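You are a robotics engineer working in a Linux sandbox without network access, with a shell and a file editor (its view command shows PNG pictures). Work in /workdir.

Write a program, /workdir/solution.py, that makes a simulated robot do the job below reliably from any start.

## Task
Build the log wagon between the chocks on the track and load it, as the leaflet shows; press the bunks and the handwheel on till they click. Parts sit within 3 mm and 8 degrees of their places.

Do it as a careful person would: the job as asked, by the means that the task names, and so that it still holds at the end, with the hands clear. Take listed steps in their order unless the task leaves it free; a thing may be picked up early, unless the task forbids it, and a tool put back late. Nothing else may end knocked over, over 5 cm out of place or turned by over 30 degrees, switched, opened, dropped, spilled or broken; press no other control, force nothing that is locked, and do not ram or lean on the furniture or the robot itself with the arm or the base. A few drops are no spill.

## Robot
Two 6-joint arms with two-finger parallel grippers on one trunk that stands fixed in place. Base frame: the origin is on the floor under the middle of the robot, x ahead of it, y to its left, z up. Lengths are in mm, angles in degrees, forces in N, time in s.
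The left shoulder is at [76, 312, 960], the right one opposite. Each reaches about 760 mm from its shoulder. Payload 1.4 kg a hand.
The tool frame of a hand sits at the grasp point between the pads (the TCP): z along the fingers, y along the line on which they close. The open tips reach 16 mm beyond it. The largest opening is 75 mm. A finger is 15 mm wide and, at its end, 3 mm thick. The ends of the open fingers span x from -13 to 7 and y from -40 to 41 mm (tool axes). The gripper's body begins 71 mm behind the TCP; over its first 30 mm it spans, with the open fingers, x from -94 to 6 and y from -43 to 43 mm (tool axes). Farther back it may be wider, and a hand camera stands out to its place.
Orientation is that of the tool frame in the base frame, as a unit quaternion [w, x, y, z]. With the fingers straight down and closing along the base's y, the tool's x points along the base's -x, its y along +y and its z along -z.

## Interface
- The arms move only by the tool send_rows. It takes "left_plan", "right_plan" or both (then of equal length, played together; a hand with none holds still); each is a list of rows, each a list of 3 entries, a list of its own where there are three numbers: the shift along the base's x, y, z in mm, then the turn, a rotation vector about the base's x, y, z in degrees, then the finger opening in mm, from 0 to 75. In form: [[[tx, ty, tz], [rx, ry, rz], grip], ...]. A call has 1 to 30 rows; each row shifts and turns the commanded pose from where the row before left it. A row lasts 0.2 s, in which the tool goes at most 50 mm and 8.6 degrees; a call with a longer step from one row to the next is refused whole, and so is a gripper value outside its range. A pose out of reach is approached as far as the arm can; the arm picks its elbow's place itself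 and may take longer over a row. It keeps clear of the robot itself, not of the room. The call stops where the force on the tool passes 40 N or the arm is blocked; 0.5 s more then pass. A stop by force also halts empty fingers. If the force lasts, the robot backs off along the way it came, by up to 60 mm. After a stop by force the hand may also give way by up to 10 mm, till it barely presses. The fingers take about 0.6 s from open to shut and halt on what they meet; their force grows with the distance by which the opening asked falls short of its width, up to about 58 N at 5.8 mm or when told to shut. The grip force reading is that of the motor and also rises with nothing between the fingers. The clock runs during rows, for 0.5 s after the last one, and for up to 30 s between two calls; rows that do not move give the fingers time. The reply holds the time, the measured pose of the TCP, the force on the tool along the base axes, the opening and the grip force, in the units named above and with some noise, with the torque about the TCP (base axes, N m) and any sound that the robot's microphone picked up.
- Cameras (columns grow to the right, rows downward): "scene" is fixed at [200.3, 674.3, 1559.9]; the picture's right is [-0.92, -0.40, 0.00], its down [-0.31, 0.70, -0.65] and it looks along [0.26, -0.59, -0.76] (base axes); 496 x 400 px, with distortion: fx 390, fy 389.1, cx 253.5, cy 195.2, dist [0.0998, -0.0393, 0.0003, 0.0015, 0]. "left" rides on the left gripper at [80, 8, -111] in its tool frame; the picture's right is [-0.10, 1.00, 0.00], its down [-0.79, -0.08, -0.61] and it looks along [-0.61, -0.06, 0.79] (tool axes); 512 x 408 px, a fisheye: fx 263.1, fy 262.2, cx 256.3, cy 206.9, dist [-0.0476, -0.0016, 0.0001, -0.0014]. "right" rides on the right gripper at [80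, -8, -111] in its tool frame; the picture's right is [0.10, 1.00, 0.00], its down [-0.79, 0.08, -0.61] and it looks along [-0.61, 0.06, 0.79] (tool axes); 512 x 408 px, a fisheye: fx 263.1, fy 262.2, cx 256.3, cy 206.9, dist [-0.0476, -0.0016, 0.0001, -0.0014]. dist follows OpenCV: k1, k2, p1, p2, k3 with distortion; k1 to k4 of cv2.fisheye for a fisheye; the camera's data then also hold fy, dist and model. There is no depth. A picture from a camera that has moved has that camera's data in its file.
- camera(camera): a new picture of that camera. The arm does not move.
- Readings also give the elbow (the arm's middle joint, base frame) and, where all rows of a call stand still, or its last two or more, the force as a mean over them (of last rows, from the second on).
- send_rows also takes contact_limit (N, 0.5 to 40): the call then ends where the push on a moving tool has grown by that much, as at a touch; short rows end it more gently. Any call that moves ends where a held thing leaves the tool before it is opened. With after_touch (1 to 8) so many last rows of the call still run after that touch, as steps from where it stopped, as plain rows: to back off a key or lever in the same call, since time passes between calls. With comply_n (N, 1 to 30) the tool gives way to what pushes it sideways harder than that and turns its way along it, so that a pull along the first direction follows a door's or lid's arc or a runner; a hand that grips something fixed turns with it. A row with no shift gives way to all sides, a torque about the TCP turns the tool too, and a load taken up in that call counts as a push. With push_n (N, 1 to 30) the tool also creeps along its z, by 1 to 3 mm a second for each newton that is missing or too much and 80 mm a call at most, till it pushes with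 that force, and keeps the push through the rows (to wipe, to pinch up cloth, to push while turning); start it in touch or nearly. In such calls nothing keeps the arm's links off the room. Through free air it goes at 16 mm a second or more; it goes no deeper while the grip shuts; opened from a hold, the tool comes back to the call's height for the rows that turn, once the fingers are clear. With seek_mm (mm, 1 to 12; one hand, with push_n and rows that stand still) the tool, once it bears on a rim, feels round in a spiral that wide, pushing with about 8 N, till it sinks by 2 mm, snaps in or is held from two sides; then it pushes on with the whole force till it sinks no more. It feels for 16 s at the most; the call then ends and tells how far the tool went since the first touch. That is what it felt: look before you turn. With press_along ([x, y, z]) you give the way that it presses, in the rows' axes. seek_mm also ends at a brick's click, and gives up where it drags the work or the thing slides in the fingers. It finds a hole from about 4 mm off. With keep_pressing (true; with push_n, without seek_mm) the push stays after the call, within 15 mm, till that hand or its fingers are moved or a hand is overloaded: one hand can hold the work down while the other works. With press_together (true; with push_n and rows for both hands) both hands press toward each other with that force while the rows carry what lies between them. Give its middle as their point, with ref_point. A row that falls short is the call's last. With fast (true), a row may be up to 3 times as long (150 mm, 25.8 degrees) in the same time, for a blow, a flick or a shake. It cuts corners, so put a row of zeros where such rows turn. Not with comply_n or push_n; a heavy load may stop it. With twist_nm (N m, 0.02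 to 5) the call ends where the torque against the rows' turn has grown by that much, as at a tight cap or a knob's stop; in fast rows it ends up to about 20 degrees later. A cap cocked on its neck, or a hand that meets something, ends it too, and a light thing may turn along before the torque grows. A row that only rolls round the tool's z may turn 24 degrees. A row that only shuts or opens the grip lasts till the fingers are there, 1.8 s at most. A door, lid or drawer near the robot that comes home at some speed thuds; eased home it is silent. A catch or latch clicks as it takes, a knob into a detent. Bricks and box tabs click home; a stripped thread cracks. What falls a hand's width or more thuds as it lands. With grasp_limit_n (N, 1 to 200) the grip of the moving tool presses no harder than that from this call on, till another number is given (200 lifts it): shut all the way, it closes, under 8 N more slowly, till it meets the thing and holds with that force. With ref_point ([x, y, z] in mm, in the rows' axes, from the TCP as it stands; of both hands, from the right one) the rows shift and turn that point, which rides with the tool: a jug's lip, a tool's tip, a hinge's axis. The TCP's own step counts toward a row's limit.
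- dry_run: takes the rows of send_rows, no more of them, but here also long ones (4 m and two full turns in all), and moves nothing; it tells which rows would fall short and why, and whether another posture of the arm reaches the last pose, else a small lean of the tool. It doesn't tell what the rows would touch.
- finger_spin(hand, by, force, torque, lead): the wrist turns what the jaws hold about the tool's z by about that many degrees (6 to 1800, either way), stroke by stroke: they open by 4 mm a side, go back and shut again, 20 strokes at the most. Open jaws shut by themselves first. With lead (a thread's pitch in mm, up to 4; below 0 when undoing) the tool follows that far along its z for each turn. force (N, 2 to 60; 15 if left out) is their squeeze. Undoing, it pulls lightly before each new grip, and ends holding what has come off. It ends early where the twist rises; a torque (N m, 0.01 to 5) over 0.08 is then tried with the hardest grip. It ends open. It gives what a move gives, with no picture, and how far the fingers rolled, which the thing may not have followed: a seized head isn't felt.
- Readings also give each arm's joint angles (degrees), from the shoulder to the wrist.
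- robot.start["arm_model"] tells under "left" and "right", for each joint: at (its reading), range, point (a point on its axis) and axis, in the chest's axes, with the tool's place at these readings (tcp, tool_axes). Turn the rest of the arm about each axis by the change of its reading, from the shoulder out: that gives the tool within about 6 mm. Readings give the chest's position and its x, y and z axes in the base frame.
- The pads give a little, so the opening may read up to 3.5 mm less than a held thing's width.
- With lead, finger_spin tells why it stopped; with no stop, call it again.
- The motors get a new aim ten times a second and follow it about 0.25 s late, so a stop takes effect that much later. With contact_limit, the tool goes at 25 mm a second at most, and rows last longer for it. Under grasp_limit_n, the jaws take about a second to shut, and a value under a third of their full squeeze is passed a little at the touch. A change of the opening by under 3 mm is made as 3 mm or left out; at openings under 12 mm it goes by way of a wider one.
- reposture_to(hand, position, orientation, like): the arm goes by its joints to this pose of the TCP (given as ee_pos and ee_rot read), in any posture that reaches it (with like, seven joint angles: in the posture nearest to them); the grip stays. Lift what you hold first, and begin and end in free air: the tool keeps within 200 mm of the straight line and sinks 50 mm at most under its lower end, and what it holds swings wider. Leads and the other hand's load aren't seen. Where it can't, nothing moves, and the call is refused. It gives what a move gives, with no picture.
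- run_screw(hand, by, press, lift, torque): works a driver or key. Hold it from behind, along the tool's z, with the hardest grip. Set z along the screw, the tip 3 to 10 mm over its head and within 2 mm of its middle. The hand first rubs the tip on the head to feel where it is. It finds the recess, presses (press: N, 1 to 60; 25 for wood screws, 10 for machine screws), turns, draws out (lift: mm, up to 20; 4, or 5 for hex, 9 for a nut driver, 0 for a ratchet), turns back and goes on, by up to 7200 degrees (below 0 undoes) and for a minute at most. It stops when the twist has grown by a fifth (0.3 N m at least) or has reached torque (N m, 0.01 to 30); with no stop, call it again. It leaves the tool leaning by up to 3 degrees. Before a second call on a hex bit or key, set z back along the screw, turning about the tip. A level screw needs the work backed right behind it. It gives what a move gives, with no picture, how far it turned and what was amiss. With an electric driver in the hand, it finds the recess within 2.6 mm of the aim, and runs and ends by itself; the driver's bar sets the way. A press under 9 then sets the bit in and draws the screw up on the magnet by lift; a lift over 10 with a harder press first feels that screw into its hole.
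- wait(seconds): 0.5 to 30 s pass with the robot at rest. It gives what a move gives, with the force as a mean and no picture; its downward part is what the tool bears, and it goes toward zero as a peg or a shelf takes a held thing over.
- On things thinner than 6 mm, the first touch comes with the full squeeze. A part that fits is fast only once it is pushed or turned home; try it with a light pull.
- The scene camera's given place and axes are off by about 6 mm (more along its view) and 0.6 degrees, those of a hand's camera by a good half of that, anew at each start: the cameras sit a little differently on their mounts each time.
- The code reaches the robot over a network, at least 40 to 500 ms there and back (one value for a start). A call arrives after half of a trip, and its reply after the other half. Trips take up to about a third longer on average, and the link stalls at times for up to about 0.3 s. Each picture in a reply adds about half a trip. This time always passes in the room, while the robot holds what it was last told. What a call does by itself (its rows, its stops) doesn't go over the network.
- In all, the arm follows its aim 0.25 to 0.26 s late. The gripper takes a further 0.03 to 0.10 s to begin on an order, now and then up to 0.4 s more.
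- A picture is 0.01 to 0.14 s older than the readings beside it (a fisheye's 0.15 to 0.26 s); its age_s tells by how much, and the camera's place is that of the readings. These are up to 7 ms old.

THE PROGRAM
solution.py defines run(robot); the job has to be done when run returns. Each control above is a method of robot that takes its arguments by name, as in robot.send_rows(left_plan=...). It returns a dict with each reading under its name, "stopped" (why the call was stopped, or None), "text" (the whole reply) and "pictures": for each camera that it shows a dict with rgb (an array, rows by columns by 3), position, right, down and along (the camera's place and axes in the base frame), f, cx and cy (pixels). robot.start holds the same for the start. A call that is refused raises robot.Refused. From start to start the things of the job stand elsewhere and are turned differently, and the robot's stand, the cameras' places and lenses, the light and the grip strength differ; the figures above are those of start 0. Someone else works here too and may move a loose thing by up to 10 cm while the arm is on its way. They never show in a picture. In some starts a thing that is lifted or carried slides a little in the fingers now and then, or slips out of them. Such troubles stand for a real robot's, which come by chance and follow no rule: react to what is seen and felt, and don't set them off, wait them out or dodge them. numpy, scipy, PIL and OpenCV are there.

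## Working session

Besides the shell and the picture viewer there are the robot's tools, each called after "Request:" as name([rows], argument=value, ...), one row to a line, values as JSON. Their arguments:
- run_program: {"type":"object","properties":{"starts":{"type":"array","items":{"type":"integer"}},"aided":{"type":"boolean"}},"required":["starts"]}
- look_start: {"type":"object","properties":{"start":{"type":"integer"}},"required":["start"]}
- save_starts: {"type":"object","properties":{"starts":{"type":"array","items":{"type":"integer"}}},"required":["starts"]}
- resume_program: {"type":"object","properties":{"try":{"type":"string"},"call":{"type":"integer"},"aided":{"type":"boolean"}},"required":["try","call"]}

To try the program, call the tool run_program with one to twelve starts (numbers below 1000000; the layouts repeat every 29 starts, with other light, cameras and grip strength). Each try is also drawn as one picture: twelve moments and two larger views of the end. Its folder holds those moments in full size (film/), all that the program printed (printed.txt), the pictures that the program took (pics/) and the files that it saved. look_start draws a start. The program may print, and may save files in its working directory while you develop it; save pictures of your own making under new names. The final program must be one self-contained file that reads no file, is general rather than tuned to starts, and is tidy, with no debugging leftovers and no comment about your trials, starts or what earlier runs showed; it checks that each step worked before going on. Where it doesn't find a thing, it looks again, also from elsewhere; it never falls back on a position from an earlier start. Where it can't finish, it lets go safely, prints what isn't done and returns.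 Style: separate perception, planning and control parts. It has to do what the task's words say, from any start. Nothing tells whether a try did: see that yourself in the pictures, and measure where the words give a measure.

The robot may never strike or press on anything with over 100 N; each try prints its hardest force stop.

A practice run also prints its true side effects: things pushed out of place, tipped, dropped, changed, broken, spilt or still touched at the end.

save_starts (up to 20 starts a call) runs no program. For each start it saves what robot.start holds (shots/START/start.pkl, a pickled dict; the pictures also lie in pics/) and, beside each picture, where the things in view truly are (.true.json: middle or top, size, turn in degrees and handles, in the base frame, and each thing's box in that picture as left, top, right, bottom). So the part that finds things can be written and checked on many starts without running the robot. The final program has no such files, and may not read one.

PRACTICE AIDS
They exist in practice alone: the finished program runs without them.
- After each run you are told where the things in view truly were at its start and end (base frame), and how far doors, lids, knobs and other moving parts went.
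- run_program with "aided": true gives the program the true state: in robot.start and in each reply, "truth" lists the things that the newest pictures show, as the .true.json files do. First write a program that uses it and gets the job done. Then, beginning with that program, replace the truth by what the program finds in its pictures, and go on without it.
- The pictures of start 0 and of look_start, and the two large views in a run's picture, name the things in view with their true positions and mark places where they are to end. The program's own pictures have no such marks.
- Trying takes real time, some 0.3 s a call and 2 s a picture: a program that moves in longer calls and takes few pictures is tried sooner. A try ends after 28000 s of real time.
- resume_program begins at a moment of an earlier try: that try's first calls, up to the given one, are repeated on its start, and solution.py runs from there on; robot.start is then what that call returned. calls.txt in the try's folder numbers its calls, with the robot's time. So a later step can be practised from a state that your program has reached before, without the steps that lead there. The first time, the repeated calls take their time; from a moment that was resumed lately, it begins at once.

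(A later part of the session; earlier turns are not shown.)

```bash
cd /workdir; wc -l src/*; cat src/00_head* src/20_parts* src/22_find*
```

```text
   100 src/00_head.py
   153 src/05_solids.py
   176 src/10_camera.py
    52 src/12_fingers.py
   155 src/15_fit.py
    57 src/16_register.py
   221 src/20_parts.py
   226 src/22_find.py
    66 src/24_scene.py
   149 src/30_arm.py
   191 src/40_paths.py
   169 src/42_grasps.py
   209 src/50_hand.py
   149 src/60_worker.py
    92 src/61_search.py
   107 src/62_place.py
    40 src/70_job.py
  2312 total
"""Builds the log wagon on the chocked track and loads it, as the leaflet shows.

Perception registers each hand picture to the grid of the cutting mat and fits models of the parts to it.
Planning chooses grasps that the arms can reach at both the pick and the place, clear of everything else.
Control drives the soft arms by their readings and checks each step. Lengths in mm, angles in degrees.
"""
import collections
import copy
import itertools

import cv2
import numpy as np
from scipy import linalg, ndimage
from scipy.sparse import csgraph
from scipy.spatial.transform import Rotation

# ======================================================================================================
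# Geometry
# ======================================================================================================

EX, EY, EZ = np.eye(3)
SIDES = (-1, 1)


def unit(v):
    v = np.asarray(v, float)
    return v / (np.linalg.norm(v, axis=-1, keepdims=True) + 1e-12)


def turn(rotvec_rad):
    return cv2.Rodrigues(np.asarray(rotvec_rad, float))[0]


def turns(axis, radians):
    """Rotation matrices about one unit axis, for an array of angles."""
    cross = np.cross(np.eye(3), axis)
    angle = np.asarray(radians, float)[..., None, None]
    return np.eye(3) + np.sin(angle) * cross + (1 - np.cos(angle)) * (cross @ cross)


def about(axis, degrees):
    return turn(unit(axis) * np.radians(degrees))


def rotvec(rot):
    return Rotation.from_matrix(rot).as_rotvec()


def pose(position=(0, 0, 0), rot=None):
    t = np.eye(4)
    t[:3, 3] = position
    if rot is not None:
        t[:3, :3] = rot
    return t


def flat_pose(x, y, z, yaw=0.0):
    return pose((x, y, z), about(EZ, yaw))


def spun(axis, degrees):
    return pose(rot=about(axis, degrees))


def inverse(t):
    return pose(-t[:3, :3].T @ t[:3, 3], t[:3, :3].T)


def apply(t, points):
    return np.asarray(points, float) @ t[:3, :3].T + t[:3, 3]


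def shifted(t, shift):
    return pose(t[:3, 3] + shift, t[:3, :3])


def nudged(t, step):
    """The pose shifted by step[:3] and turned about its own origin by the rotation vector step[3:] (rad)."""
    return pose(t[:3, 3] + step[:3], turn(step[3:]) @ t[:3, :3])


def difference(a, b):
    """The step that nudges pose b into pose a."""
    return np.r_[a[:3, 3] - b[:3, 3], rotvec(a[:3, :3] @ b[:3, :3].T)]


def gap(a, b):
    """Distance (mm) and angle (degrees) between two poses."""
    step = difference(a, b)
    return np.linalg.norm(step[:3]), np.degrees(np.linalg.norm(step[3:]))


def yaw_of(t):
    return np.degrees(np.arctan2(t[1, 0], t[0, 0]))


def wrapped(value, period=360.0):
    return (value + period / 2) % period - period / 2


# ======================================================================================================
# The kit: shapes of the things, and their places on the wagon
# ======================================================================================================

BOARD_Z = 8.0
AXLE_X = 52.0
AXLE_Z = 42.0
SEAT_Z = 9.5
DECK_Z = 41.0
STAFF = (98.0, -26.0)


def both_ways(half):
    return -half, half


def track_shape():
    parts = [box(both_ways(140), both_ways(55), (0, 10.5))]
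    parts += [box(28.1 * (k - 4.5) + np.array([-6, 6]), both_ways(46), (9, 14)) for k in range(10)]
    for side in SIDES:
        rail = 24 * side + np.array([-1.4, 1.4])
        parts.append(box(both_ways(140), rail, (13, 26)))
        parts += [box(a * AXLE_X + b * np.array([14.3, 19]), rail, (25, 32)) for a in SIDES for b in SIDES]
    return Shape(union(parts), 5.0)


def frame_shape():
    parts = [box(both_ways(93), both_ways(7), (29.5, DECK_Z)), cylinder((*STAFF, 40), (*STAFF, 70.8), 2.5)]
    for s in SIDES:
        parts += [box(both_ways(93), (30 * s, 38 * s), (29.5, DECK_Z)), box((92.2 * s, 104 * s), both_ways(38), (22.6, DECK_Z)),
                  box((43 * s, 61 * s), both_ways(31), (29.5, DECK_Z)), box((48.1 * s, 55.9 * s), both_ways(11.9), (40, 49)),
                  box((100 * s, 124 * s), both_ways(10), (18.6, 22)), box((110.2 * s, 117.8 * s), both_ways(3.8), (21, 29))]
        for r in SIDES:
            parts.append(box((41 * s, 63 * s), (30 * r, 37 * r), (SEAT_Z + 3, 30)))
            parts += [box(AXLE_X * s + k * np.array([3.5, 11]), (30 * r, 37 * r), (0, 14)) for k in SIDES]
    return Shape(union(parts), 3.5)


def wheelset_shape():
    parts = [cylinder((0, -38, 0), (0, 38, 0), 3)]
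    for s in SIDES:
        parts += [cylinder((0, a * s, 0), (0, b * s, 0), r) for a, b, r in ((20.3, 21.2, 18), (21, 27.6, 16))]
    return Shape(union(parts), 3.0, rings=[((0, 27.9 * s, 0), 13.2, s * EY) for s in SIDES])


def coupler_shape():
    return Shape(union([box((-19.7, -2.8), both_ways(8.85), (0, 9.6)), box((-4, 8), both_ways(3.9), (0.2, 8.2)),
                        box((7.4, 12.4), both_ways(7.65), (0.3, 11.8)), box((12, 19.8), (2.5, 7.65), (0.3, 11.8)),
                        box((16.8, 19.8), (-2.5, 3.5), (0.3, 11.8))]), 1.8)


def handwheel_shape():
    hub = cylinder((0, 0, 0), (0, 0, 10.5), 4.8) + cylinder((0, 0, 11), (0, 0, 13), 3.6)
    return Shape(hub + cylinder((0, 0, 9.9), (0, 0, 12), 12.5), 2.0, rings=[((0, 0, 12), 10.1, EZ)])


def bunk_shape():
    holes = [((0, 35 * s, 14), 3.15, EZ) for s in SIDES]
    return Shape(box(both_ways(8.9), both_ways(43.9), (0, 14)), 3.0, rings=holes)


def stake_shape():
    return Shape(cylinder((0, 0, 9.2), (0, 0, 60), 3.7) + cylinder((0, 0, 0.3), (0, 0, 10), 2.85), 2.0)


def log_shape():
    return Shape(cylinder((-75, 0, 0), (75, 0, 0), 15), 4.0)


def frame_board_shape():
    return Shape(box(both_ways(90), both_ways(145), (0, BOARD_Z)) + box((39.6, 57.5), (-138, 5), (7, 20)), 6.0)


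def stake_holes():
    return [pose((48.4, y, 12)) for y in (-122, -85, -48, -11)]


def log_board_shape():
    return Shape(box(both_ways(110), both_ways(145), (0, BOARD_Z)), 6.0)


def leaflet_shape():
    lean = pose((-97, 0, 0), about(EY, 27.5))
    return Shape(box((0, 150), both_ways(210), (0, 297)).at(lean), 9.0, box((0, 0.8), both_ways(210), (0, 297)).at(lean))


PAD = np.array([0.5, 0.0, 10.5])
Grip = collections.namedtuple("Grip", "pose width cost fitting")
Rest = collections.namedtuple("Rest", "released settled")


def grips(width, closing, down, points, leans, both_hands=False, fitting=True, cost=0.0, back=0.0):
    """Ways to hold a part, with the middle of the pads at each point or a little back from it; the first is the best.

    A lean turns the hand about the line on which it closes, its camera going down. Only a fitting grip
    serves to put the part in its place."""
    found = []
    for sign, (rank, point), lean in itertools.product(SIDES if both_hands else (1,), enumerate(points), leans):
        y = sign * np.array(closing, float)
        rot = np.array([np.cross(y, down), y, down]).T @ about(EY, -lean)
        found.append(Grip(pose(point - rot @ (PAD + back * EZ), rot), width,
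                          cost + 0.25 * rank + ((lean - 10) / 28) ** 2, fitting))
    return found


def turnings(axis, step, flip=None):
    spins = [spun(axis, angle) for angle in range(0, 360, step)]
    return spins if flip is None else spins + [spun(flip, 180) @ spin for spin in spins]


class Kind:
    """A kind of part: its shape, the turns that leave it the same, how to hold it, and how deep it goes in."""

    def __init__(self, name, shape, symmetries=(np.eye(4),), ways=(), depth=0.0, centre=(0, 0, 0), axis=None, rolls=None):
        self.name, self.shape, self.depth, self.centre, self.axis = name, shape, depth, np.array(centre, float), axis
        self.symmetries, self.grips = np.array(symmetries), list(ways)
        self.radius = np.linalg.norm(shape.hull - self.centre, axis=1).max()
        self.rests = [Rest(self.lying(np.eye(3)), self.lying(np.eye(3)))]
        for settled, side in itertools.product((0, 90, -90), SIDES) if rolls is not None else ():
            self.rests.append(Rest(self.lying(about(rolls, settled + 32 * side), 3), self.lying(about(rolls, settled))))

    def lying(self, rot, height=0.0):
        """The pose in which it has its middle over the origin and its lowest point at a height."""
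        return pose((*-(rot @ self.centre)[:2], height - (self.shape.hull @ rot[2]).min()), rot)

    def nearest(self, t, goal):
        """Of the poses that look like t, the one that is turned least from the goal."""
        alike = t @ self.symmetries
        best = alike[(alike[:, :3, :3] * goal[:3, :3]).sum((1, 2)).argmax()]
        if self.axis is None:
            return best
        return best @ spun(self.axis, np.degrees(rotvec(best[:3, :3].T @ goal[:3, :3]) @ self.axis))


LEANS = (*range(-40, 40, 10), *range(35, 66, 5))
TRACK = Kind("track", track_shape(), turnings(EZ, 180))
LEAFLET = Kind("leaflet", leaflet_shape(), centre=(-90, 0, 15))
FRAME_BOARD = Kind("frame board", frame_board_shape())
LOG_BOARD = Kind("log board", log_board_shape(), turnings(EZ, 180))
WHEELSET = Kind("wheelset", wheelset_shape(), turnings(EY, 10, EZ),
                grips(6, EX, -EZ, [(0, y, 0) for y in (0, 4, -4, 8, -8)], range(0, 56, 5)), 8, axis=EY)
FRAME = Kind("frame", frame_shape(), ways=grips(14, EY, -EZ, [(x, 0, 35) for x in (0, 14, -14)], LEANS, True),
             depth=14, centre=(0, 0, 35.5))
COUPLER = Kind("coupler", coupler_shape(), depth=7, centre=(0, 0, 6), rolls=EX,
               ways=grips(17.6, EY, -EZ, [(x, 0, z) for z in (7.3, 8.5, 9.7) for x in (-9, -6)], LEANS, True)
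               + grips(39.4, EX, -EZ, [(0, 2.5, z) for z in (7.5, 9.7)], LEANS, True, fitting=False, cost=1.0))
BUNK = Kind("bunk", bunk_shape(), turnings(EZ, 180), depth=8, centre=(0, 0, 7), rolls=EY,
            ways=grips(18, EX, -EZ, [(0, y, z) for y in (0, 12, -12) for z in (8.5, 10.5)], LEANS)
            + grips(14, EZ, EX, [(x, y, 7) for x in (-5, -2) for y in (0, 22, -22)], LEANS[2:7], True, False, 1.0)
            + grips(18, EX, EZ, [(0, y, z) for z in (2.5, 5) for y in (0, 22, -22)], LEANS[2:7], False, False, 1.0))
HANDWHEEL = Kind("handwheel", handwheel_shape(), turnings(EZ, 10),
                 grips(26, EY, -EZ, [(0, 0, 9.5), (0, 0, 11)], LEANS), 7, (0, 0, 6.5), EZ)
STAKE = Kind("stake", stake_shape(), turnings(EZ, 10), grips(7.8, EY, -EZ, [(0, 0, 46), (0, 0, 53)], LEANS), 9, (0, 0, 30), EZ)
LOG = Kind("log", log_shape(), turnings(EX, 10, EZ),
           grips(30, EY, -EZ, [(x, 0, z) for x in (0, 14, -14) for z in (0.5, 2.5)], range(-30, 51, 10)), 10, axis=EX)


class Thing:
    """A thing in the room. One that sits on another goes along with it."""

    def __init__(self, kind, t, carrier=None):
        self.kind, self.carrier, self.measured = kind, carrier, False
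        self.pose = t

    @property
    def pose(self):
        return self.own if self.carrier is None else self.carrier.pose @ self.own

    @pose.setter
    def pose(self, t):
        self.own = t if self.carrier is None else inverse(self.carrier.pose) @ t

    @property
    def centre(self):
        return apply(self.pose, self.kind.centre)

    @property
    def solids(self):
        return self.kind.shape.body.at(self.pose)

    def mount_on(self, carrier):
        t = self.pose
        self.carrier = carrier
        self.pose = t

    def rides_on(self, other):
        return self is other or isinstance(self.carrier, Thing) and self.carrier.rides_on(other)


class Place:
    """Where a part belongs, on the part in the place below. Its way there is straight down, or slants at first."""

    def __init__(self, name, kind, below, own, slant=(0, 0, 0), entry=20.0):
        self.name, self.kind, self.below, self.own, self.part = name, kind, below, own, None
        self.slant, self.entry = np.array(slant, float), kind.depth + entry

    def over(self, height=0.0):
        aside = self.slant * np.clip(height - self.kind.depth, 0, 22)
        return self.below.part.pose @ pose(height * EZ + aside) @ self.own

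    def miss(self, part):
        """How far a part is from the place: a shift in the place's axes, and an angle."""
        t = self.kind.nearest(inverse(self.over()) @ part.pose, np.eye(4))
        return t[:3, 3], gap(t, np.eye(4))[1]


def wagon_places(track):
    """The places of the leaflet's steps, in their order; x runs along the track to the right, y away from the robot."""
    ground = Place("track", TRACK, None, track.pose)
    ground.part, ends = track, {"left": -1, "right": 1}
    wheelsets = [Place(f"{end} wheelset", WHEELSET, ground, pose((s * AXLE_X, 0, AXLE_Z))) for end, s in ends.items()]
    frame = Place("frame", FRAME, ground, pose((0, 0, AXLE_Z - SEAT_Z)))
    couplers = [Place(f"{end} coupler", COUPLER, frame, flat_pose(s * 125.5, 0, 22, 90 - 90 * s), (0.25 * s, 0, 0))
                for end, s in ends.items()]
    bunks = [Place(f"{end} bunk", BUNK, frame, pose((s * AXLE_X, 0, DECK_Z))) for end, s in ends.items()]
    handwheel = Place("handwheel", HANDWHEEL, frame, pose((*STAFF, 64)))
    stakes = [Place(f"{row} stake of the {bunk.name}", STAKE, bunk, pose((0, 35 * s, 4.3)))
              for row, s in (("far", 1), ("near", -1)) for bunk in bunks[::-1]]
    logs = [Place(f"{row} log", LOG, frame, pose((0, 15.4 * s, 70)), (0, -0.35 * s, 0), 48) for row, s in (("far", 1), ("near", -1))]
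    logs.append(Place("top log", LOG, frame, pose((0, 0, 95.7))))
    return [*wheelsets, frame, *couplers, *bunks, handwheel, *stakes, *logs]
# ======================================================================================================
# Perception: finding things
# ======================================================================================================

# Colours beside the mat's, as (log red/green, log blue/green, log green): in the light, in shade, and their spread.
PAINTS = {"mat": ((0.0, 0.0, 0.2), (0.04, -0.03, -0.8), 0.06), "board": ((0.5, -0.09, 0.5), (0.55, -0.2, -0.6), 0.028),
          "oak": ((0.6, -0.22, 0.25), (0.68, -0.45, -0.8), 0.028), "bark": ((0.57, -0.01, -0.3), (0.65, -0.25, -1.4), 0.028),
          "red": ((0.98, 0.05, -0.5), (1.22, -0.33, -1.8), 0.09), "black": ((0.46, 0.11, -0.6), (0.55, -0.2, -1.6), 0.035),
          "brass": ((0.42, -0.33, -0.3), (0.64, -1.0, -0.2), 0.06), "steel": ((0.39, 0.16, 0.7), (0.42, 0.08, -0.45), 0.035)}


def paint_shares(view):
    """For each paint a picture of how likely each pixel is to show it (0 to 255)."""
    logs = np.log(view.tone + 3)
    logs -= np.median(logs[view.mat], 0) if view.mat.sum() > 500 else np.log([82, 116, 92], dtype=np.float32)
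    colour = np.stack([logs[..., 0] - logs[..., 1], 0.6 * (logs[..., 2] - logs[..., 1]), 0.2 * logs[..., 1]])
    grain = (0.5 * view.noise / (view.tone[..., 1] + 3)) ** 2
    odds = {}
    for name, (lit, shaded, spread) in PAINTS.items():
        lit, shaded = np.float32([lit, shaded]) * np.float32([1, 0.6, 0.2])
        off, way = colour - lit[:, None, None], shaded - lit
        off -= np.clip(np.tensordot(way / (way @ way), off, 1), 0, 1) * way[:, None, None]
        odds[name] = (1 + (off ** 2).sum(0) / (spread ** 2 + grain) / 6) ** -5
    total = sum(odds.values()) + 0.03
    odds["dark"] = odds["bark"] + odds["black"]
    return {name: (255 * value / total).astype(np.uint8) for name, value in odds.items()}


def open_sight(view):
    """A picture that is 255 where the camera sees past its own hand."""
    rays = view.lens.pixel_rays[2::4, 2::4]
    points = apply(view.pose, 400 * rays.reshape(-1, 3))
    free = view.shows(view.project(points)) & ~view.fingers_hide(points)
    free = cv2.erode(255 * free.reshape(rays.shape[:2]).astype(np.uint8), np.ones((2, 2), np.uint8))
    return cv2.resize(free, (view.lens.width, view.lens.height))


def evidence(views, points, paint):
    """How far the views agree that each point has the paint (0 to 1), and how many of them see it."""
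    padded = np.resize(points, (len(points) // 500 + 1, 500, 3)).astype(np.float32)
    total, seen = 0.0, 0.0
    for view in views:
        if view.paints is None:
            view.paints, view.sight = paint_shares(view), open_sight(view)
        local = (padded - view.pose[:3, 3].astype(np.float32)) @ view.pose[:3, :3].astype(np.float32)
        pixels = view.lens.project(local)
        weight = sample(view.sight, pixels) / (255 + (local ** 2).sum(2) ** 2 / 1e8)
        total, seen = total + weight * sample(view.paints[paint], pixels) / 255, seen + weight
    return (total / (seen + 0.3)).ravel()[:len(points)], seen.ravel()[:len(points)]


def scattered(body, grain, low, high, count):
    """Points, spread evenly, whose distance from the body lies between low and high."""
    hull = sharp_edges(body, 10.0)[:, 0]
    axes = [np.arange(a - high, b + high, grain * 0.7) for a, b in zip(hull.min(0), hull.max(0))]
    points = np.stack(np.meshgrid(*axes), -1).reshape(-1, 3)
    distance = body.distance(points)
    return thinned(points[(distance > low) & (distance < high)], count)


def painted(body, paint, grain, count, halo=0.6):
    """Marks that tell a body of one paint: points within it that have the paint, and points round it that don't."""
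    return [(scattered(body, grain, -99, -0.25 * grain, count), paint, 1.0),
            (scattered(body, grain, 1.5 * grain, 2.2 * grain, count), paint, -halo)]


def edging(half_x, half_y, z, count=40):
    """Marks that tell a slab on the mat by its rim."""
    def rim(grown, height):
        x, y = half_x + grown, half_y + grown
        corners = np.array([(x, y, height), (-x, y, height), (-x, -y, height), (x, -y, height)])
        return np.concatenate([np.linspace(corners[k - 1], corners[k], count // 4, endpoint=False) for k in range(4)])

    return [(rim(9, 0), "mat", 0.6), (rim(-6, z), "mat", -0.6)]


def stances(tilts, step, sweep=360):
    """Turns of a thing that stands at each (axis, angle) of tilt and faces each way."""
    return [about(EZ, yaw) @ about(axis, angle) for axis, angle in tilts for yaw in range(0, sweep, step)]


def rolled(kind, axis, angles):
    return [pose(kind.centre) @ spun(axis, angle) @ pose(-kind.centre) for angle in angles]


Look = collections.namedtuple("Look", "grain marks stances likenesses play least paint")
LEVEL = [(EX, 0)]
RAILS = np.array([(x, 24 * side, 25) for x in np.linspace(-130, 130, 14) for side in SIDES])
RIM = circle(np.array([0, 0, 10.5]), 11.7, 6.0)[0]
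LOOKS = {
    TRACK: Look(5, edging(140, 55, 10) + [(RAILS, "brass", 1.0)], stances(LEVEL, 3, 180), [np.eye(4)], 0.01, 0.35, 0.55),
    LEAFLET: Look(7, edging(97, 210, 1), [about(EZ, yaw) for yaw in range(-15, 16, 3)], [np.eye(4)], 0.5, 0.25, 0.0),
    LOG_BOARD: Look(6, edging(110, 145, 8) + [(edging(98, 133, 8)[1][0], "board", 0.5)], stances(LEVEL, 3, 180),
                    [np.eye(4)], 0.01, 0.4, 0.44),
    FRAME_BOARD: Look(6, edging(90, 145, 8) + [(edging(86, 141, 8)[1][0], "board", 0.5)], stances(LEVEL, 3, 180),
                      turnings(EZ, 180), 0.01, 0.4, 0.46),
    FRAME: Look(4, painted(union(box(both_ways(100), y, (31, 42)) for y in ((-38, -30), (-7, 7), (30, 38))), "red", 4, 45)
                + [(np.array([(98 * s, y, 38) for s in SIDES for y in (-20, 20)]), "red", 0.3)]
                + [(np.array([(s * STAFF[0], s * STAFF[1], z) for z in (56, 62, 68)]), "dark", 0.3 * s) for s in SIDES],
                stances(LEVEL, 4, 180), turnings(EZ, 180), 8, 0.5, 0.5),
    LOG: Look(4, painted(LOG.shape.body, "dark", 4, 30), stances(LEVEL, 6, 180) + stances([(EY, 12)], 8), [np.eye(4)], 8, 0.4, 0.2),
    STAKE: Look(2.5, painted(cylinder((0, 0, 10), (0, 0, 60), 3.6), "black", 2.5, 16),
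                [np.eye(3)] + stances([(EY, 12)], 60) + stances([(EY, a) for a in (65, 78, 90, 102)], 9),
                [np.eye(4), *rolled(STAKE, EX, [180])], 10, 0.5, 0.2),
    COUPLER: Look(2.5, painted(COUPLER.shape.body, "black", 2.5, 20), stances(LEVEL, 12, 180) + stances([(EY, 20)], 15),
                  [flip @ roll for flip in turnings(EZ, 180) for roll in rolled(COUPLER, EX, (0, 90, 180, 270))], 15, 0.5, 0.15),
    HANDWHEEL: Look(2.5, [(np.r_[RIM, [(0, 0, 11), (0, 0, 8)]], "brass", 1.0), (RIM * [1.7, 1.7, 1], "brass", -1.0)],
                    [np.eye(3)] + stances([(EY, 35)], 45), [np.eye(4), pose((0, 0, 20.5), about(EX, 180))], 15, 0.4, 0.2),
    BUNK: Look(3, painted(BUNK.shape.body, "oak", 3, 26), stances(LEVEL, 8, 180) + stances([(EX, 10), (EX, 22)], 8),
               rolled(BUNK, EY, (0, 25, -25, 65, -65, 90, -90, 180)), 12, 0.55, 0.3),
    WHEELSET: Look(2.5, [(np.array([(0, y, 1) for y in (-35, -31, -16, -8, 0, 8, 16, 31, 35)]), "steel", 0.8),
                         (np.array([(x, 24.5 * s, 15 - abs(x) / 4) for s in SIDES for x in (-5, 0, 5)]), "steel", 0.4),
                         (np.array([(x, y, 1) for x in (-9, 9) for y in (-10, 0, 10)]), "steel", -0.8),
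                         (np.array([(0, y, z) for y in (-44, 44) for z in (0, 9)] + [(0, 0, 12)]), "steel", -0.5)],
                   stances(LEVEL, 10, 180) + stances([(EX, a) for a in (12, 25)], 10)
                   + stances([(EX, a) for a in (45, 68, 85)], 18), [np.eye(4)], 12, 0.33, 0.45),
}


def likely_poses(kind, views, low, high, taken, count):
    """Poses at which the paints tell of such a thing, the likeliest first.

    Its origin is sought between low and high in x and y, its lowest point between them in z."""
    look = LOOKS[kind]
    marks = np.concatenate([points for points, _, _ in look.marks])
    margin = np.linalg.norm(marks, axis=1).max() + look.grain
    lifts = np.array([-(kind.shape.hull @ rot[2]).min() * (look.play >= 1) for rot in look.stances])
    heights = np.array([marks @ rot[2] + lift for rot, lift in zip(look.stances, lifts)])
    corner = np.r_[low[:2] - margin, low[2] + min(heights.min(), lifts.min()) - 2 * look.grain]
    top = np.r_[high[:2] + margin, high[2] + max(heights.max(), lifts.max()) + 2 * look.grain]
    x, y, z = (np.arange(a, b + look.grain, look.grain) for a, b in zip(corner, top))
    grid = np.stack(np.meshgrid(z, y, x, indexing="ij")[::-1], -1).reshape(-1, 3)
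    volumes = {paint: evidence(views, grid, paint)[0] for paint in {paint for _, paint, _ in look.marks}}
    for volume in volumes.values() if len(taken) else ():
        lit = np.nonzero(volume > 0.15)[0]
        for part in np.array_split(lit, len(lit) // 4000 + 1):
            volume[part[taken.distance(grid[part]) < 1.5]] = 0
    layer, strides = len(x) * len(y), np.array([1, len(x), len(x) * len(y)])
    best, which, level = np.full(layer, -9.0, np.float32), np.zeros(layer, int), np.zeros(layer, int)
    for k, (rot, lift) in enumerate(zip(look.stances, lifts)):
        first, last = np.round((np.array([low[2], high[2]]) + lift - z[0]) / look.grain).astype(int)
        score = np.zeros((last + 1 - first) * layer, np.float32)
        for points, paint, weight in look.marks:
            starts = first * layer + np.round(points @ rot.T / look.grain).astype(int) @ strides
            total = np.zeros_like(score)
            for start in starts:
                total += volumes[paint][start:start + len(score)]
            score += np.float32(weight / len(points)) * total
        score = score.reshape(-1, layer)
        better = score.max(0) > best
        best[better], which[better], level[better] = score.max(0)[better], k, first + score[:, better].argmax(0)
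    best[~((grid[:layer, :2] >= low[:2]) & (grid[:layer, :2] <= high[:2])).all(1)] = -9
    found = []
    while len(found) < count and best.max() > max(0.06, 0.2 * found[0][0] if found else 0):
        cell = best.argmax()
        found.append((best[cell], pose(grid[cell + level[cell] * layer], look.stances[which[cell]])))
        best[np.linalg.norm(grid[:layer, :2] - grid[cell, :2], axis=1) < max(3 * look.grain, 0.3 * margin)] = -9
    return [t for _, t in found]


def paint_score(kind, t, views):
    return sum(weight * evidence(views, apply(t, points), paint)[0].mean() for points, paint, weight in LOOKS[kind].marks)


def best_views(views, point, count=5):
    """The nearest and surest views that show a point."""
    point = np.array([point])
    showing = [view for view in views if view.shows(view.project(point))[0] and not view.fingers_hide(point)[0]]
    return sorted(showing, key=lambda view: np.linalg.norm(view.pose[:3, 3] - point) + 250 * view.doubt(point[0]))[:count]


def slides(kind, t, shares):
    """The pose moved both ways along the thing's length, by these shares of it."""
    sizes = np.ptp(kind.shape.hull, axis=0)
    return [t @ pose(side * share * sizes * (sizes == sizes.max())) for share in shares for side in SIDES]


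def refine(kind, t, views, others):
    """The best fit of the kind's shape near a likely pose, or near one that looks alike, resting on something."""
    look, others = LOOKS[kind], others.near(t[:3, 3], 220)
    spread = [2 * look.grain] * 2 + [min(look.play, 2 * look.grain), look.play, look.play, 12]
    prior = spread_prior(spread)

    def merit(fit):
        skin = apply(fit.pose, kind.shape.skin)
        afloat = abs(min(others.distance(skin).min(), skin[:, 2].min() - MAT_Z))
        upright = fit.pose[2, 2] * (kind in (BUNK, COUPLER, HANDWHEEL))
        return fit.support + 0.3 * paint_score(kind, fit.pose, views) + 0.02 * upright - 0.015 * np.clip(afloat - 1.5, 0, 8)

    def alike(first):
        return [first @ other for other in look.likenesses if kind is not STAKE or (first @ other)[2, 2] > -0.5]

    fit = best_fit(kind.shape, alike(t if look.play >= 1 else pose((*t[:2, 3], MAT_Z), t[:3, :3])), views, prior, others, merit)
    for _ in range(3):
        if fit.support < look.least - 0.2 or paint_score(kind, fit.pose, views) < look.paint - 0.15:
            break
        middle = pose(apply(fit.pose, kind.centre))
        steps = [side * step for step in np.diag(spread) * [0.7, 0.7, 0.7, *[np.pi / 180] * 3] for side in SIDES
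                 if np.abs(step).max() > 0.1 and look.play >= 1 or step[:2].any()]
        guesses = alike(fit.pose) + slides(kind, fit.pose, (0.05, 0.12) if look.play >= 1 else ())
        guesses += [nudged(middle, step) @ inverse(middle) @ fit.pose for step in steps]
        fit, before = max(best_fit(kind.shape, guesses, views, prior, others, merit), fit, key=merit), fit
        if merit(fit) < merit(before) + 0.02:
            break
    return fit


def find(kind, views, low, high, count, others, hints=()):
    """Up to so many things of a kind between two corners, apart from the other things' solids.

    Gives their poses, and the spots where there seemed to be one though no fit bore it out."""
    look, rated, doubtful = LOOKS[kind], [], []
    for t in [*hints] or likely_poses(kind, views, np.array(low, float), np.array(high, float), others, 2 * count + 3):
        near = best_views(views, apply(t, kind.centre))
        fit = refine(kind, t, near, others) if len(near) >= 2 else Fit(t)
        paint = paint_score(kind, fit.pose, near) if near else 0.0
        if fit.support > look.least and paint > look.paint:
            rated.append((fit.support + 0.5 * paint, fit.pose))
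        else:
            doubtful.append(apply(t, kind.centre))
    found = []
    for _, t in sorted(rated, key=lambda entry: -entry[0]):
        if len(found) < count and (others.distance(apply(t, look.marks[0][0])) < 0).mean() < 0.2:
            found.append(t)
            others = others + kind.shape.body.at(t)
    return found, doubtful
```

```bash
cd /workdir; cat src/24_scene* src/60_worker* src/61_search*
```

```text
# ======================================================================================================
# Perception: what is known of the room
# ======================================================================================================

LANDMARKS = (TRACK, FRAME_BOARD, LOG_BOARD, LEAFLET)
FIXED = (0.15, 0.15, 0.15, 0.05, 0.05, 0.05)
RESTING = (3, 3, 0.7, 1.5, 1.5, 6)
SEATED = (1.0, 1.0, 0.5, 0.5, 0.5, 1.0)
IN_HAND = (2, 0.5, 2, 1.5, 5, 1.5)
KEPT = (0.4, 0.3, 0.4, 0.4, 0.6, 0.4)


class Scene:
    """The things, the latest views of them, and the parts of the room that the arms keep out of."""

    def __init__(self):
        self.things, self.views, self.origin = [], collections.deque(maxlen=16), None
        self.mat = np.zeros((0, 3))
        self.room = box((150, 1500), (-900, 900), (600, 850)) + box((570, 1500), (-300, 330), (600, 1050))

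    def of(self, *kinds):
        return [thing for thing in self.things if thing.kind in kinds]

    def solids(self, *but):
        """The solids of all things but these and what rides on them."""
        return union(thing.solids for thing in self.things if not any(thing.rides_on(other) for other in but))

    def screens(self, thing):
        return union(other.solids for other in self.things if other is not thing).near(thing.centre, 240)

    def witnesses(self, thing, views):
        """How many of the views show a fair part of a thing."""
        return sum(len(visible_lines(thing.kind.shape, thing.pose, view, self.screens(thing))[0]) > 15 for view in views)

    def map_mat(self):
        """Notes the spots before the track round which the views show bare mat."""
        x, y = self.of(TRACK)[0].pose[:2, 3]
        grid = np.stack(np.meshgrid(x + np.arange(-300, -50, 10), y + np.arange(-220, 221, 10), [MAT_Z]), -1)[:, :, 0]
        bare = evidence(list(self.views), grid.reshape(-1, 3), "mat")[0].reshape(grid.shape[:2]) > 0.35
        self.mat = grid[ndimage.distance_transform_edt(np.pad(ndimage.binary_closing(bare), 1))[1:-1, 1:-1] >= 4]

    def free_spots(self, part, count=7):
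        """Some spots of bare mat, well apart from all things but this one."""
        room = self.solids(part).distance(self.mat)
        spots = self.mat[room > min(0.6 * room.max(initial=0), 0.5 * part.kind.radius + 35)]
        return [spots.mean(0)[:2], *thinned(spots, count - 1)[:, :2]] if len(spots) else []

    def adjust(self, priors, views):
        """Fits the things and the views together, with the help of the landmarks that the views show."""
        landmarks = [thing for thing in self.of(*LANDMARKS)
                     if min(thing.solids.distance(np.array([view.pose[:3, 3] for view in views]))) < 260]
        priors = {thing: spread_prior(FIXED) for thing in landmarks} | priors
        return adjust(priors, views, {thing: self.screens(thing) for thing in priors}) if priors else {}

    def follow(self, thing, views, spread, axes, also=()):
        """The best fit of a thing near where it was, starting from there and from round about."""
        prior, screens, first = spread_prior(spread, axes), self.screens(thing), thing.pose
        loose = np.array(spread) * [1, 1, 1, *[np.pi / 180] * 3] * (np.array(spread) >= [2, 2, 2, 4, 4, 4])
        guesses = [first, *also, *slides(thing.kind, first, (0.1, 0.2, 0.35) if thing.kind is LOG and loose.any() else ())]
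        guesses += [nudged(first, np.kron(np.eye(2), axes) @ (size * step)) for step in np.diag(loose) if step.any()
                    for size in (-2.5, -1, 1, 2.5)]

        def merit(fit):
            return fit.support - min(0.002 * difference(fit.pose, first) @ prior @ difference(fit.pose, first), 0.05)

        return best_fit(thing.kind.shape, guesses, views, prior, screens, merit)
# ======================================================================================================
# Control: looking and moving with both arms
# ======================================================================================================

class Lost(Trouble):
    """A thing is not where it was."""

    def __init__(self, thing):
        super().__init__(f"the {thing.kind.name} is not where it was")
        self.thing = thing


class Worker:
    """Both hands, in the scene that they see."""

    def __init__(self, robot):
        self.link, self.scene = Link(robot), Scene()
        self.left, self.right = self.hands = [Hand(self.link, side) for side in ("left", "right")]

    def other(self, hand):
        return self.right if hand is self.left else self.left

    def obstacles(self, hand, *but):
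        return self.scene.room + self.scene.solids(hand.held, *but) + self.other(hand).solids

    def snap(self, hand):
        """A new picture, taken at rest and placed by the mat's grid."""
        for _ in range(3):
            view = View(self.link.call("camera", camera=hand.side)["pictures"][hand.side], hand.lens, hand.opening)
            if gap(view.pose, hand.kinematics.forward(hand.motors) @ hand.nominal_mount)[0] < 2:
                break
            self.link.call("wait", seconds=0.5)
        view.read, view.screens = hand.read, self.other(hand).solids
        if not hand.mount_known:
            mount = measure_mount([view], hand.nominal_mount)
            if mount is not None:
                hand.calibration.mount, hand.mount_known = mount, True
        view.mount = hand.calibration.mount
        self.scene.origin = register(view, *hand.calibration.expect(view.read), self.scene.origin)
        self.scene.views.append(view)
        return view

    def look(self, hands, spreads=None):
        """Takes a picture with each hand and fits the given things anew. Gives those that didn't show."""
        views = {hand: self.snap(hand) for hand in hands}
        shots = list(views.values())
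        for hand, view in views.items():
            if hand.held:
                hand.held.carrier, hand.held.own = view, inverse(view.mount) @ hand.held.own
        if min(view.share for view in shots) < 0.8 or not spreads:
            self.scene.adjust({}, shots)
        priors, missing = {}, []
        for thing, spread in (spreads or {}).items():
            axes = thing.carrier.tool[:3, :3] if thing.carrier in shots else np.eye(3)
            one_eyed = self.scene.witnesses(thing, shots) < 2
            for spread in [KEPT] * (spread is IN_HAND and one_eyed and thing.measured) + [spread]:
                fit = self.scene.follow(thing, shots, spread, axes)
                if fit.support > LOOKS[thing.kind].least - 0.1 * (spread is not KEPT):
                    thing.pose, priors[thing] = fit.pose, spread_prior(spread, axes)
                    thing.measured = spread is KEPT or not one_eyed
                    break
            else:
                missing.append(thing)
        self.fits = self.scene.adjust(priors, shots) if priors else {}
        for hand, view in views.items():
            hand.calibration.learn(view.read, view.pose, view.covariance)
            if hand.held:
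                hand.held.carrier, hand.held.own = hand, view.mount @ hand.held.own
        return missing

    def see(self, hands, spreads):
        """As look, but each of the things has to show."""
        for thing in self.look(hands, spreads):
            raise Lost(thing)

    def go(self, hand, posture):
        route = plan_path(hand.arm, hand.posture, posture, hand.opening, self.obstacles(hand), hand.load)
        if route is None:
            raise Trouble(f"no free way for the {hand.side} arm")
        hand.swing(route)

    def park(self, hand):
        if np.abs(hand.posture - PARKED).max() > 6:
            self.go(hand, PARKED)

    def face(self, hand, target, distance, elevation, azimuths=(0,), extra=Solids(), **sight):
        """Brings the hand's camera to see a point; tells whether it could."""
        obstacles = self.obstacles(hand) + extra
        posture = plan_view(hand.arm, np.array(target, float), hand.opening, obstacles, distance, elevation, azimuths, **sight)
        if posture is not None:
            self.go(hand, posture)
        return posture is not None

    def take(self, hand, thing, hold, force=200):
        """Grasps a thing and lifts it clear."""
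        grip = inverse(thing.pose) @ hold.tool

        def tool_at(height):
            tool = thing.pose @ grip
            return shifted(tool, way_out(tool) * height)

        hand.set_opening(hold.opening)
        self.go(hand, hand.arm.solve(tool_at(HOVER)))
        self.see([hand], {thing: RESTING})
        hand.line(tool_at(16), 4)
        hand.line(tool_at(5), 3)
        self.see([hand], {thing: RESTING})
        hand.glide(PAD, apply(tool_at(0), PAD), 1.5)
        opening = hand.set_opening(0, force)
        if not -4.5 < opening - hold.grip.width < 2.5:
            raise Trouble(f"the fingers shut to {opening:.0f} mm on the {thing.kind.name}")
        thing.mount_on(hand)
        thing.own[1, 3] -= apply(thing.own, apply(grip, PAD))[1]
        hand.held, thing.measured = thing, False
        hand.line(shifted(hand.tool, (thing.kind.depth + 16) * EZ), learn=False)
        self.see([hand], {thing: IN_HAND})

    def let_go(self, hand, opening, carrier=None):
        hand.held.mount_on(carrier)
        hand.held = None
        hand.set_opening(opening, 200)
        hand.line(shifted(hand.tool, way_out(hand.tool) * HOVER), 6, learn=False)

    def set_down(self, hand, stage):
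        """Sets the held part down on the mat."""
        part = hand.held
        hold = plan_release(hand.arm, part, hand.opening + 1.5, stage.released, self.scene.room + self.scene.solids(part))
        if hold is None:
            raise Trouble(f"the {part.kind.name} can't be set down with this grip")
        part.own = inverse(hold.tool) @ stage.released
        self.go(hand, hand.arm.solve(shifted(hold.tool, 24 * EZ)))
        self.see([hand], {part: IN_HAND})
        hand.line(shifted(stage.released, 6 * EZ) @ inverse(part.own), 3)
        self.see([hand], {part: IN_HAND})
        hand.glide(apply(part.own, part.kind.centre), apply(stage.released, part.kind.centre) - 0.5 * EZ, 1.3, 3)
        self.let_go(hand, hold.opening)
        part.pose = shifted(stage.settled, (part.centre - apply(stage.settled, part.kind.centre)) * [1, 1, 0])
        self.see([hand], {part: RESTING})

    def touch(self, hand, point):
        """Stands the shut fingertips on a point."""
        tool = plan_touch(hand.arm, point, self.obstacles(hand))
        if tool is None:
            raise Trouble(f"the {hand.side} fingertips can't get there")
        hand.set_opening(0, 200)
        self.go(hand, hand.arm.solve(shifted(tool, HOVER * EZ)))
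        self.look([hand])
        hand.line(shifted(tool, 6 * EZ), 3)
        hand.glide(TIP, apply(tool, TIP) - EZ, 1.5, 3)
# ======================================================================================================
# Control: looking for things
# ======================================================================================================

class Searcher(Worker):
    """Takes the cameras to where things may be, till it has found them."""

    KIT = {FRAME_BOARD: 1, FRAME: 1, STAKE: 4, COUPLER: 2, HANDWHEEL: 1, LOG_BOARD: 1, LOG: 3, BUNK: 2, WHEELSET: 2}
    # Where things are sought first, as corners of a region about the track's middle.
    LEFT, RIGHT = ((-240, 130), (300, 420)), ((-240, -470), (150, -100))
    TABLE = ((-250, -520), (320, 520))

    def survey(self):
        """Finds the track, the leaflet behind it and the kit on both sides."""
        scene = self.scene
        self.glance()
        if not self.gather(TRACK, 1, np.array([(330, -150), (700, 280)])):
            raise Trouble("the track was not found")
        track = scene.of(TRACK)[0]
        track.pose = TRACK.nearest(track.pose, flat_pose(0, 0, 0, -90))
        if not self.gather(LEAFLET, 1, self.region(((190, -200), (290, 80)))):
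            raise Trouble("the leaflet was not found")
        scene.room = box((150, 1500), (-900, 900), (600, 830))
        self.scan(self.region(((-160, 0), (-140, 0))), ((0, 65),), 2)
        scene.map_mat()
        for corners, ways, kinds in ((self.LEFT, ((0, 68), (-55, 52), (55, 52)), list(self.KIT)[:5]),
                                     (self.RIGHT, ((35, 62), (-40, 60)), list(self.KIT)[5:])):
            scene.views.clear()
            self.scan(self.region(corners), ways)
            for kind in kinds:
                hints = [board.pose @ hole for board in scene.of(FRAME_BOARD) for hole in stake_holes() if kind is STAKE]
                self.gather(kind, self.KIT[kind], self.region(corners), hints)
        scene.room = box((150, 1500), (-1200, 1200), (600, MAT_Z))
        scene.views.clear()

    def glance(self):
        """First pictures from high up, from which each arm learns how it truly stands."""
        for hand, spots in ((self.left, ((390, 200, 0, 5), (400, 90, -15, 10), (430, 330, 10, 25))),
                            (self.right, ((390, -130, 10, 5), (400, -20, 20, 10), (420, -260, 0, 20)))):
            if hand is self.right:
                hand.calibration.share_origin(self.left.calibration)
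            for x, y, yaw, lean in spots:
                self.go(hand, hand.arm.solve(pose((x, y, 900), about(EZ, yaw) @ about(EY, -lean) @ DOWN)))
                self.look([hand])
            self.park(hand)

    def region(self, corners):
        return self.scene.of(TRACK)[0].pose[:2, 3] + corners

    def scan(self, corners, ways, hands=1, distance=240):
        """Takes pictures of a region with the nearest hands, from each (azimuth, elevation)."""
        counts = np.maximum(np.round(np.ptp(corners, axis=0) / 200), 1)
        spots = np.array(list(itertools.product(*(low + (high - low) * (np.arange(count) + 0.5) / count
                                                  for low, high, count in zip(*corners, counts)))))
        away = np.array([np.linalg.norm(spots - hand.arm.base[:2], axis=1) for hand in self.hands])
        for hand, own, other in zip(self.hands, away, away[::-1]):
            for spot in spots[(own <= other) | (own < 640) & (hands > 1)]:
                self.park(self.other(hand))
                for azimuth, elevation in ways:
                    if self.face(hand, (*spot, 755), distance, elevation, (azimuth,)):
                        self.look([hand])

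    def gather(self, kind, count, corners, hints=(), top=MAT_Z + 12):
        """Adds so many things of a kind to the scene, looking again from elsewhere if need be; tells whether it could."""
        scene = self.scene
        for ways in (((-30, 75), (60, 45)), ((20, 50), (-70, 45)), None):
            found, doubtful = find(kind, list(scene.views), (*corners[0], MAT_Z),
                                   (*corners[1], MAT_Z if kind in LANDMARKS else top), count, scene.solids(), hints)
            scene.things += [Thing(kind, t) for t in found]
            count, hints = count - len(found), ()
            if not count or ways is None:
                return not count
            for spot in doubtful[:2]:
                self.scan(np.array([spot[:2]] * 2), ways, 1, 280 if kind in LANDMARKS else 170)
            if not doubtful or ways[0][0] > 0:
                self.scan(corners, ways[:1])

    def search(self, kind, last=None):
        """Finds a missing thing round where it was last, or else anywhere on the table; tells whether it could."""
        table = self.region(self.TABLE) if kind is not TRACK else None
        regions = [last[:2] + np.array([[-reach], [reach]]) for reach in (125, 230) if last is not None]
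        regions += [self.region(corners) for corners in (self.LEFT, self.RIGHT, ((-240, -140), (150, 160))) if table is not None]
        for corners in regions:
            corners = corners if table is None else np.clip(corners, *table)
            self.scene.views.clear()
            small = np.ptp(corners, axis=0).max() < 300
            self.scan(corners, ((0, 70), (-55, 50), (55, 50)) if small else ((-35, 62), (35, 62)), 1 + small)
            on_wagon = any(((corners[0] < track.pose[:2, 3] + (50, 140)) & (corners[1] > track.pose[:2, 3] - (50, 140))).all()
                           for track in self.scene.of(TRACK))
            if self.gather(kind, 1, corners, top=MAT_Z + (105 if on_wagon else 30)):
                return True
        return False
```

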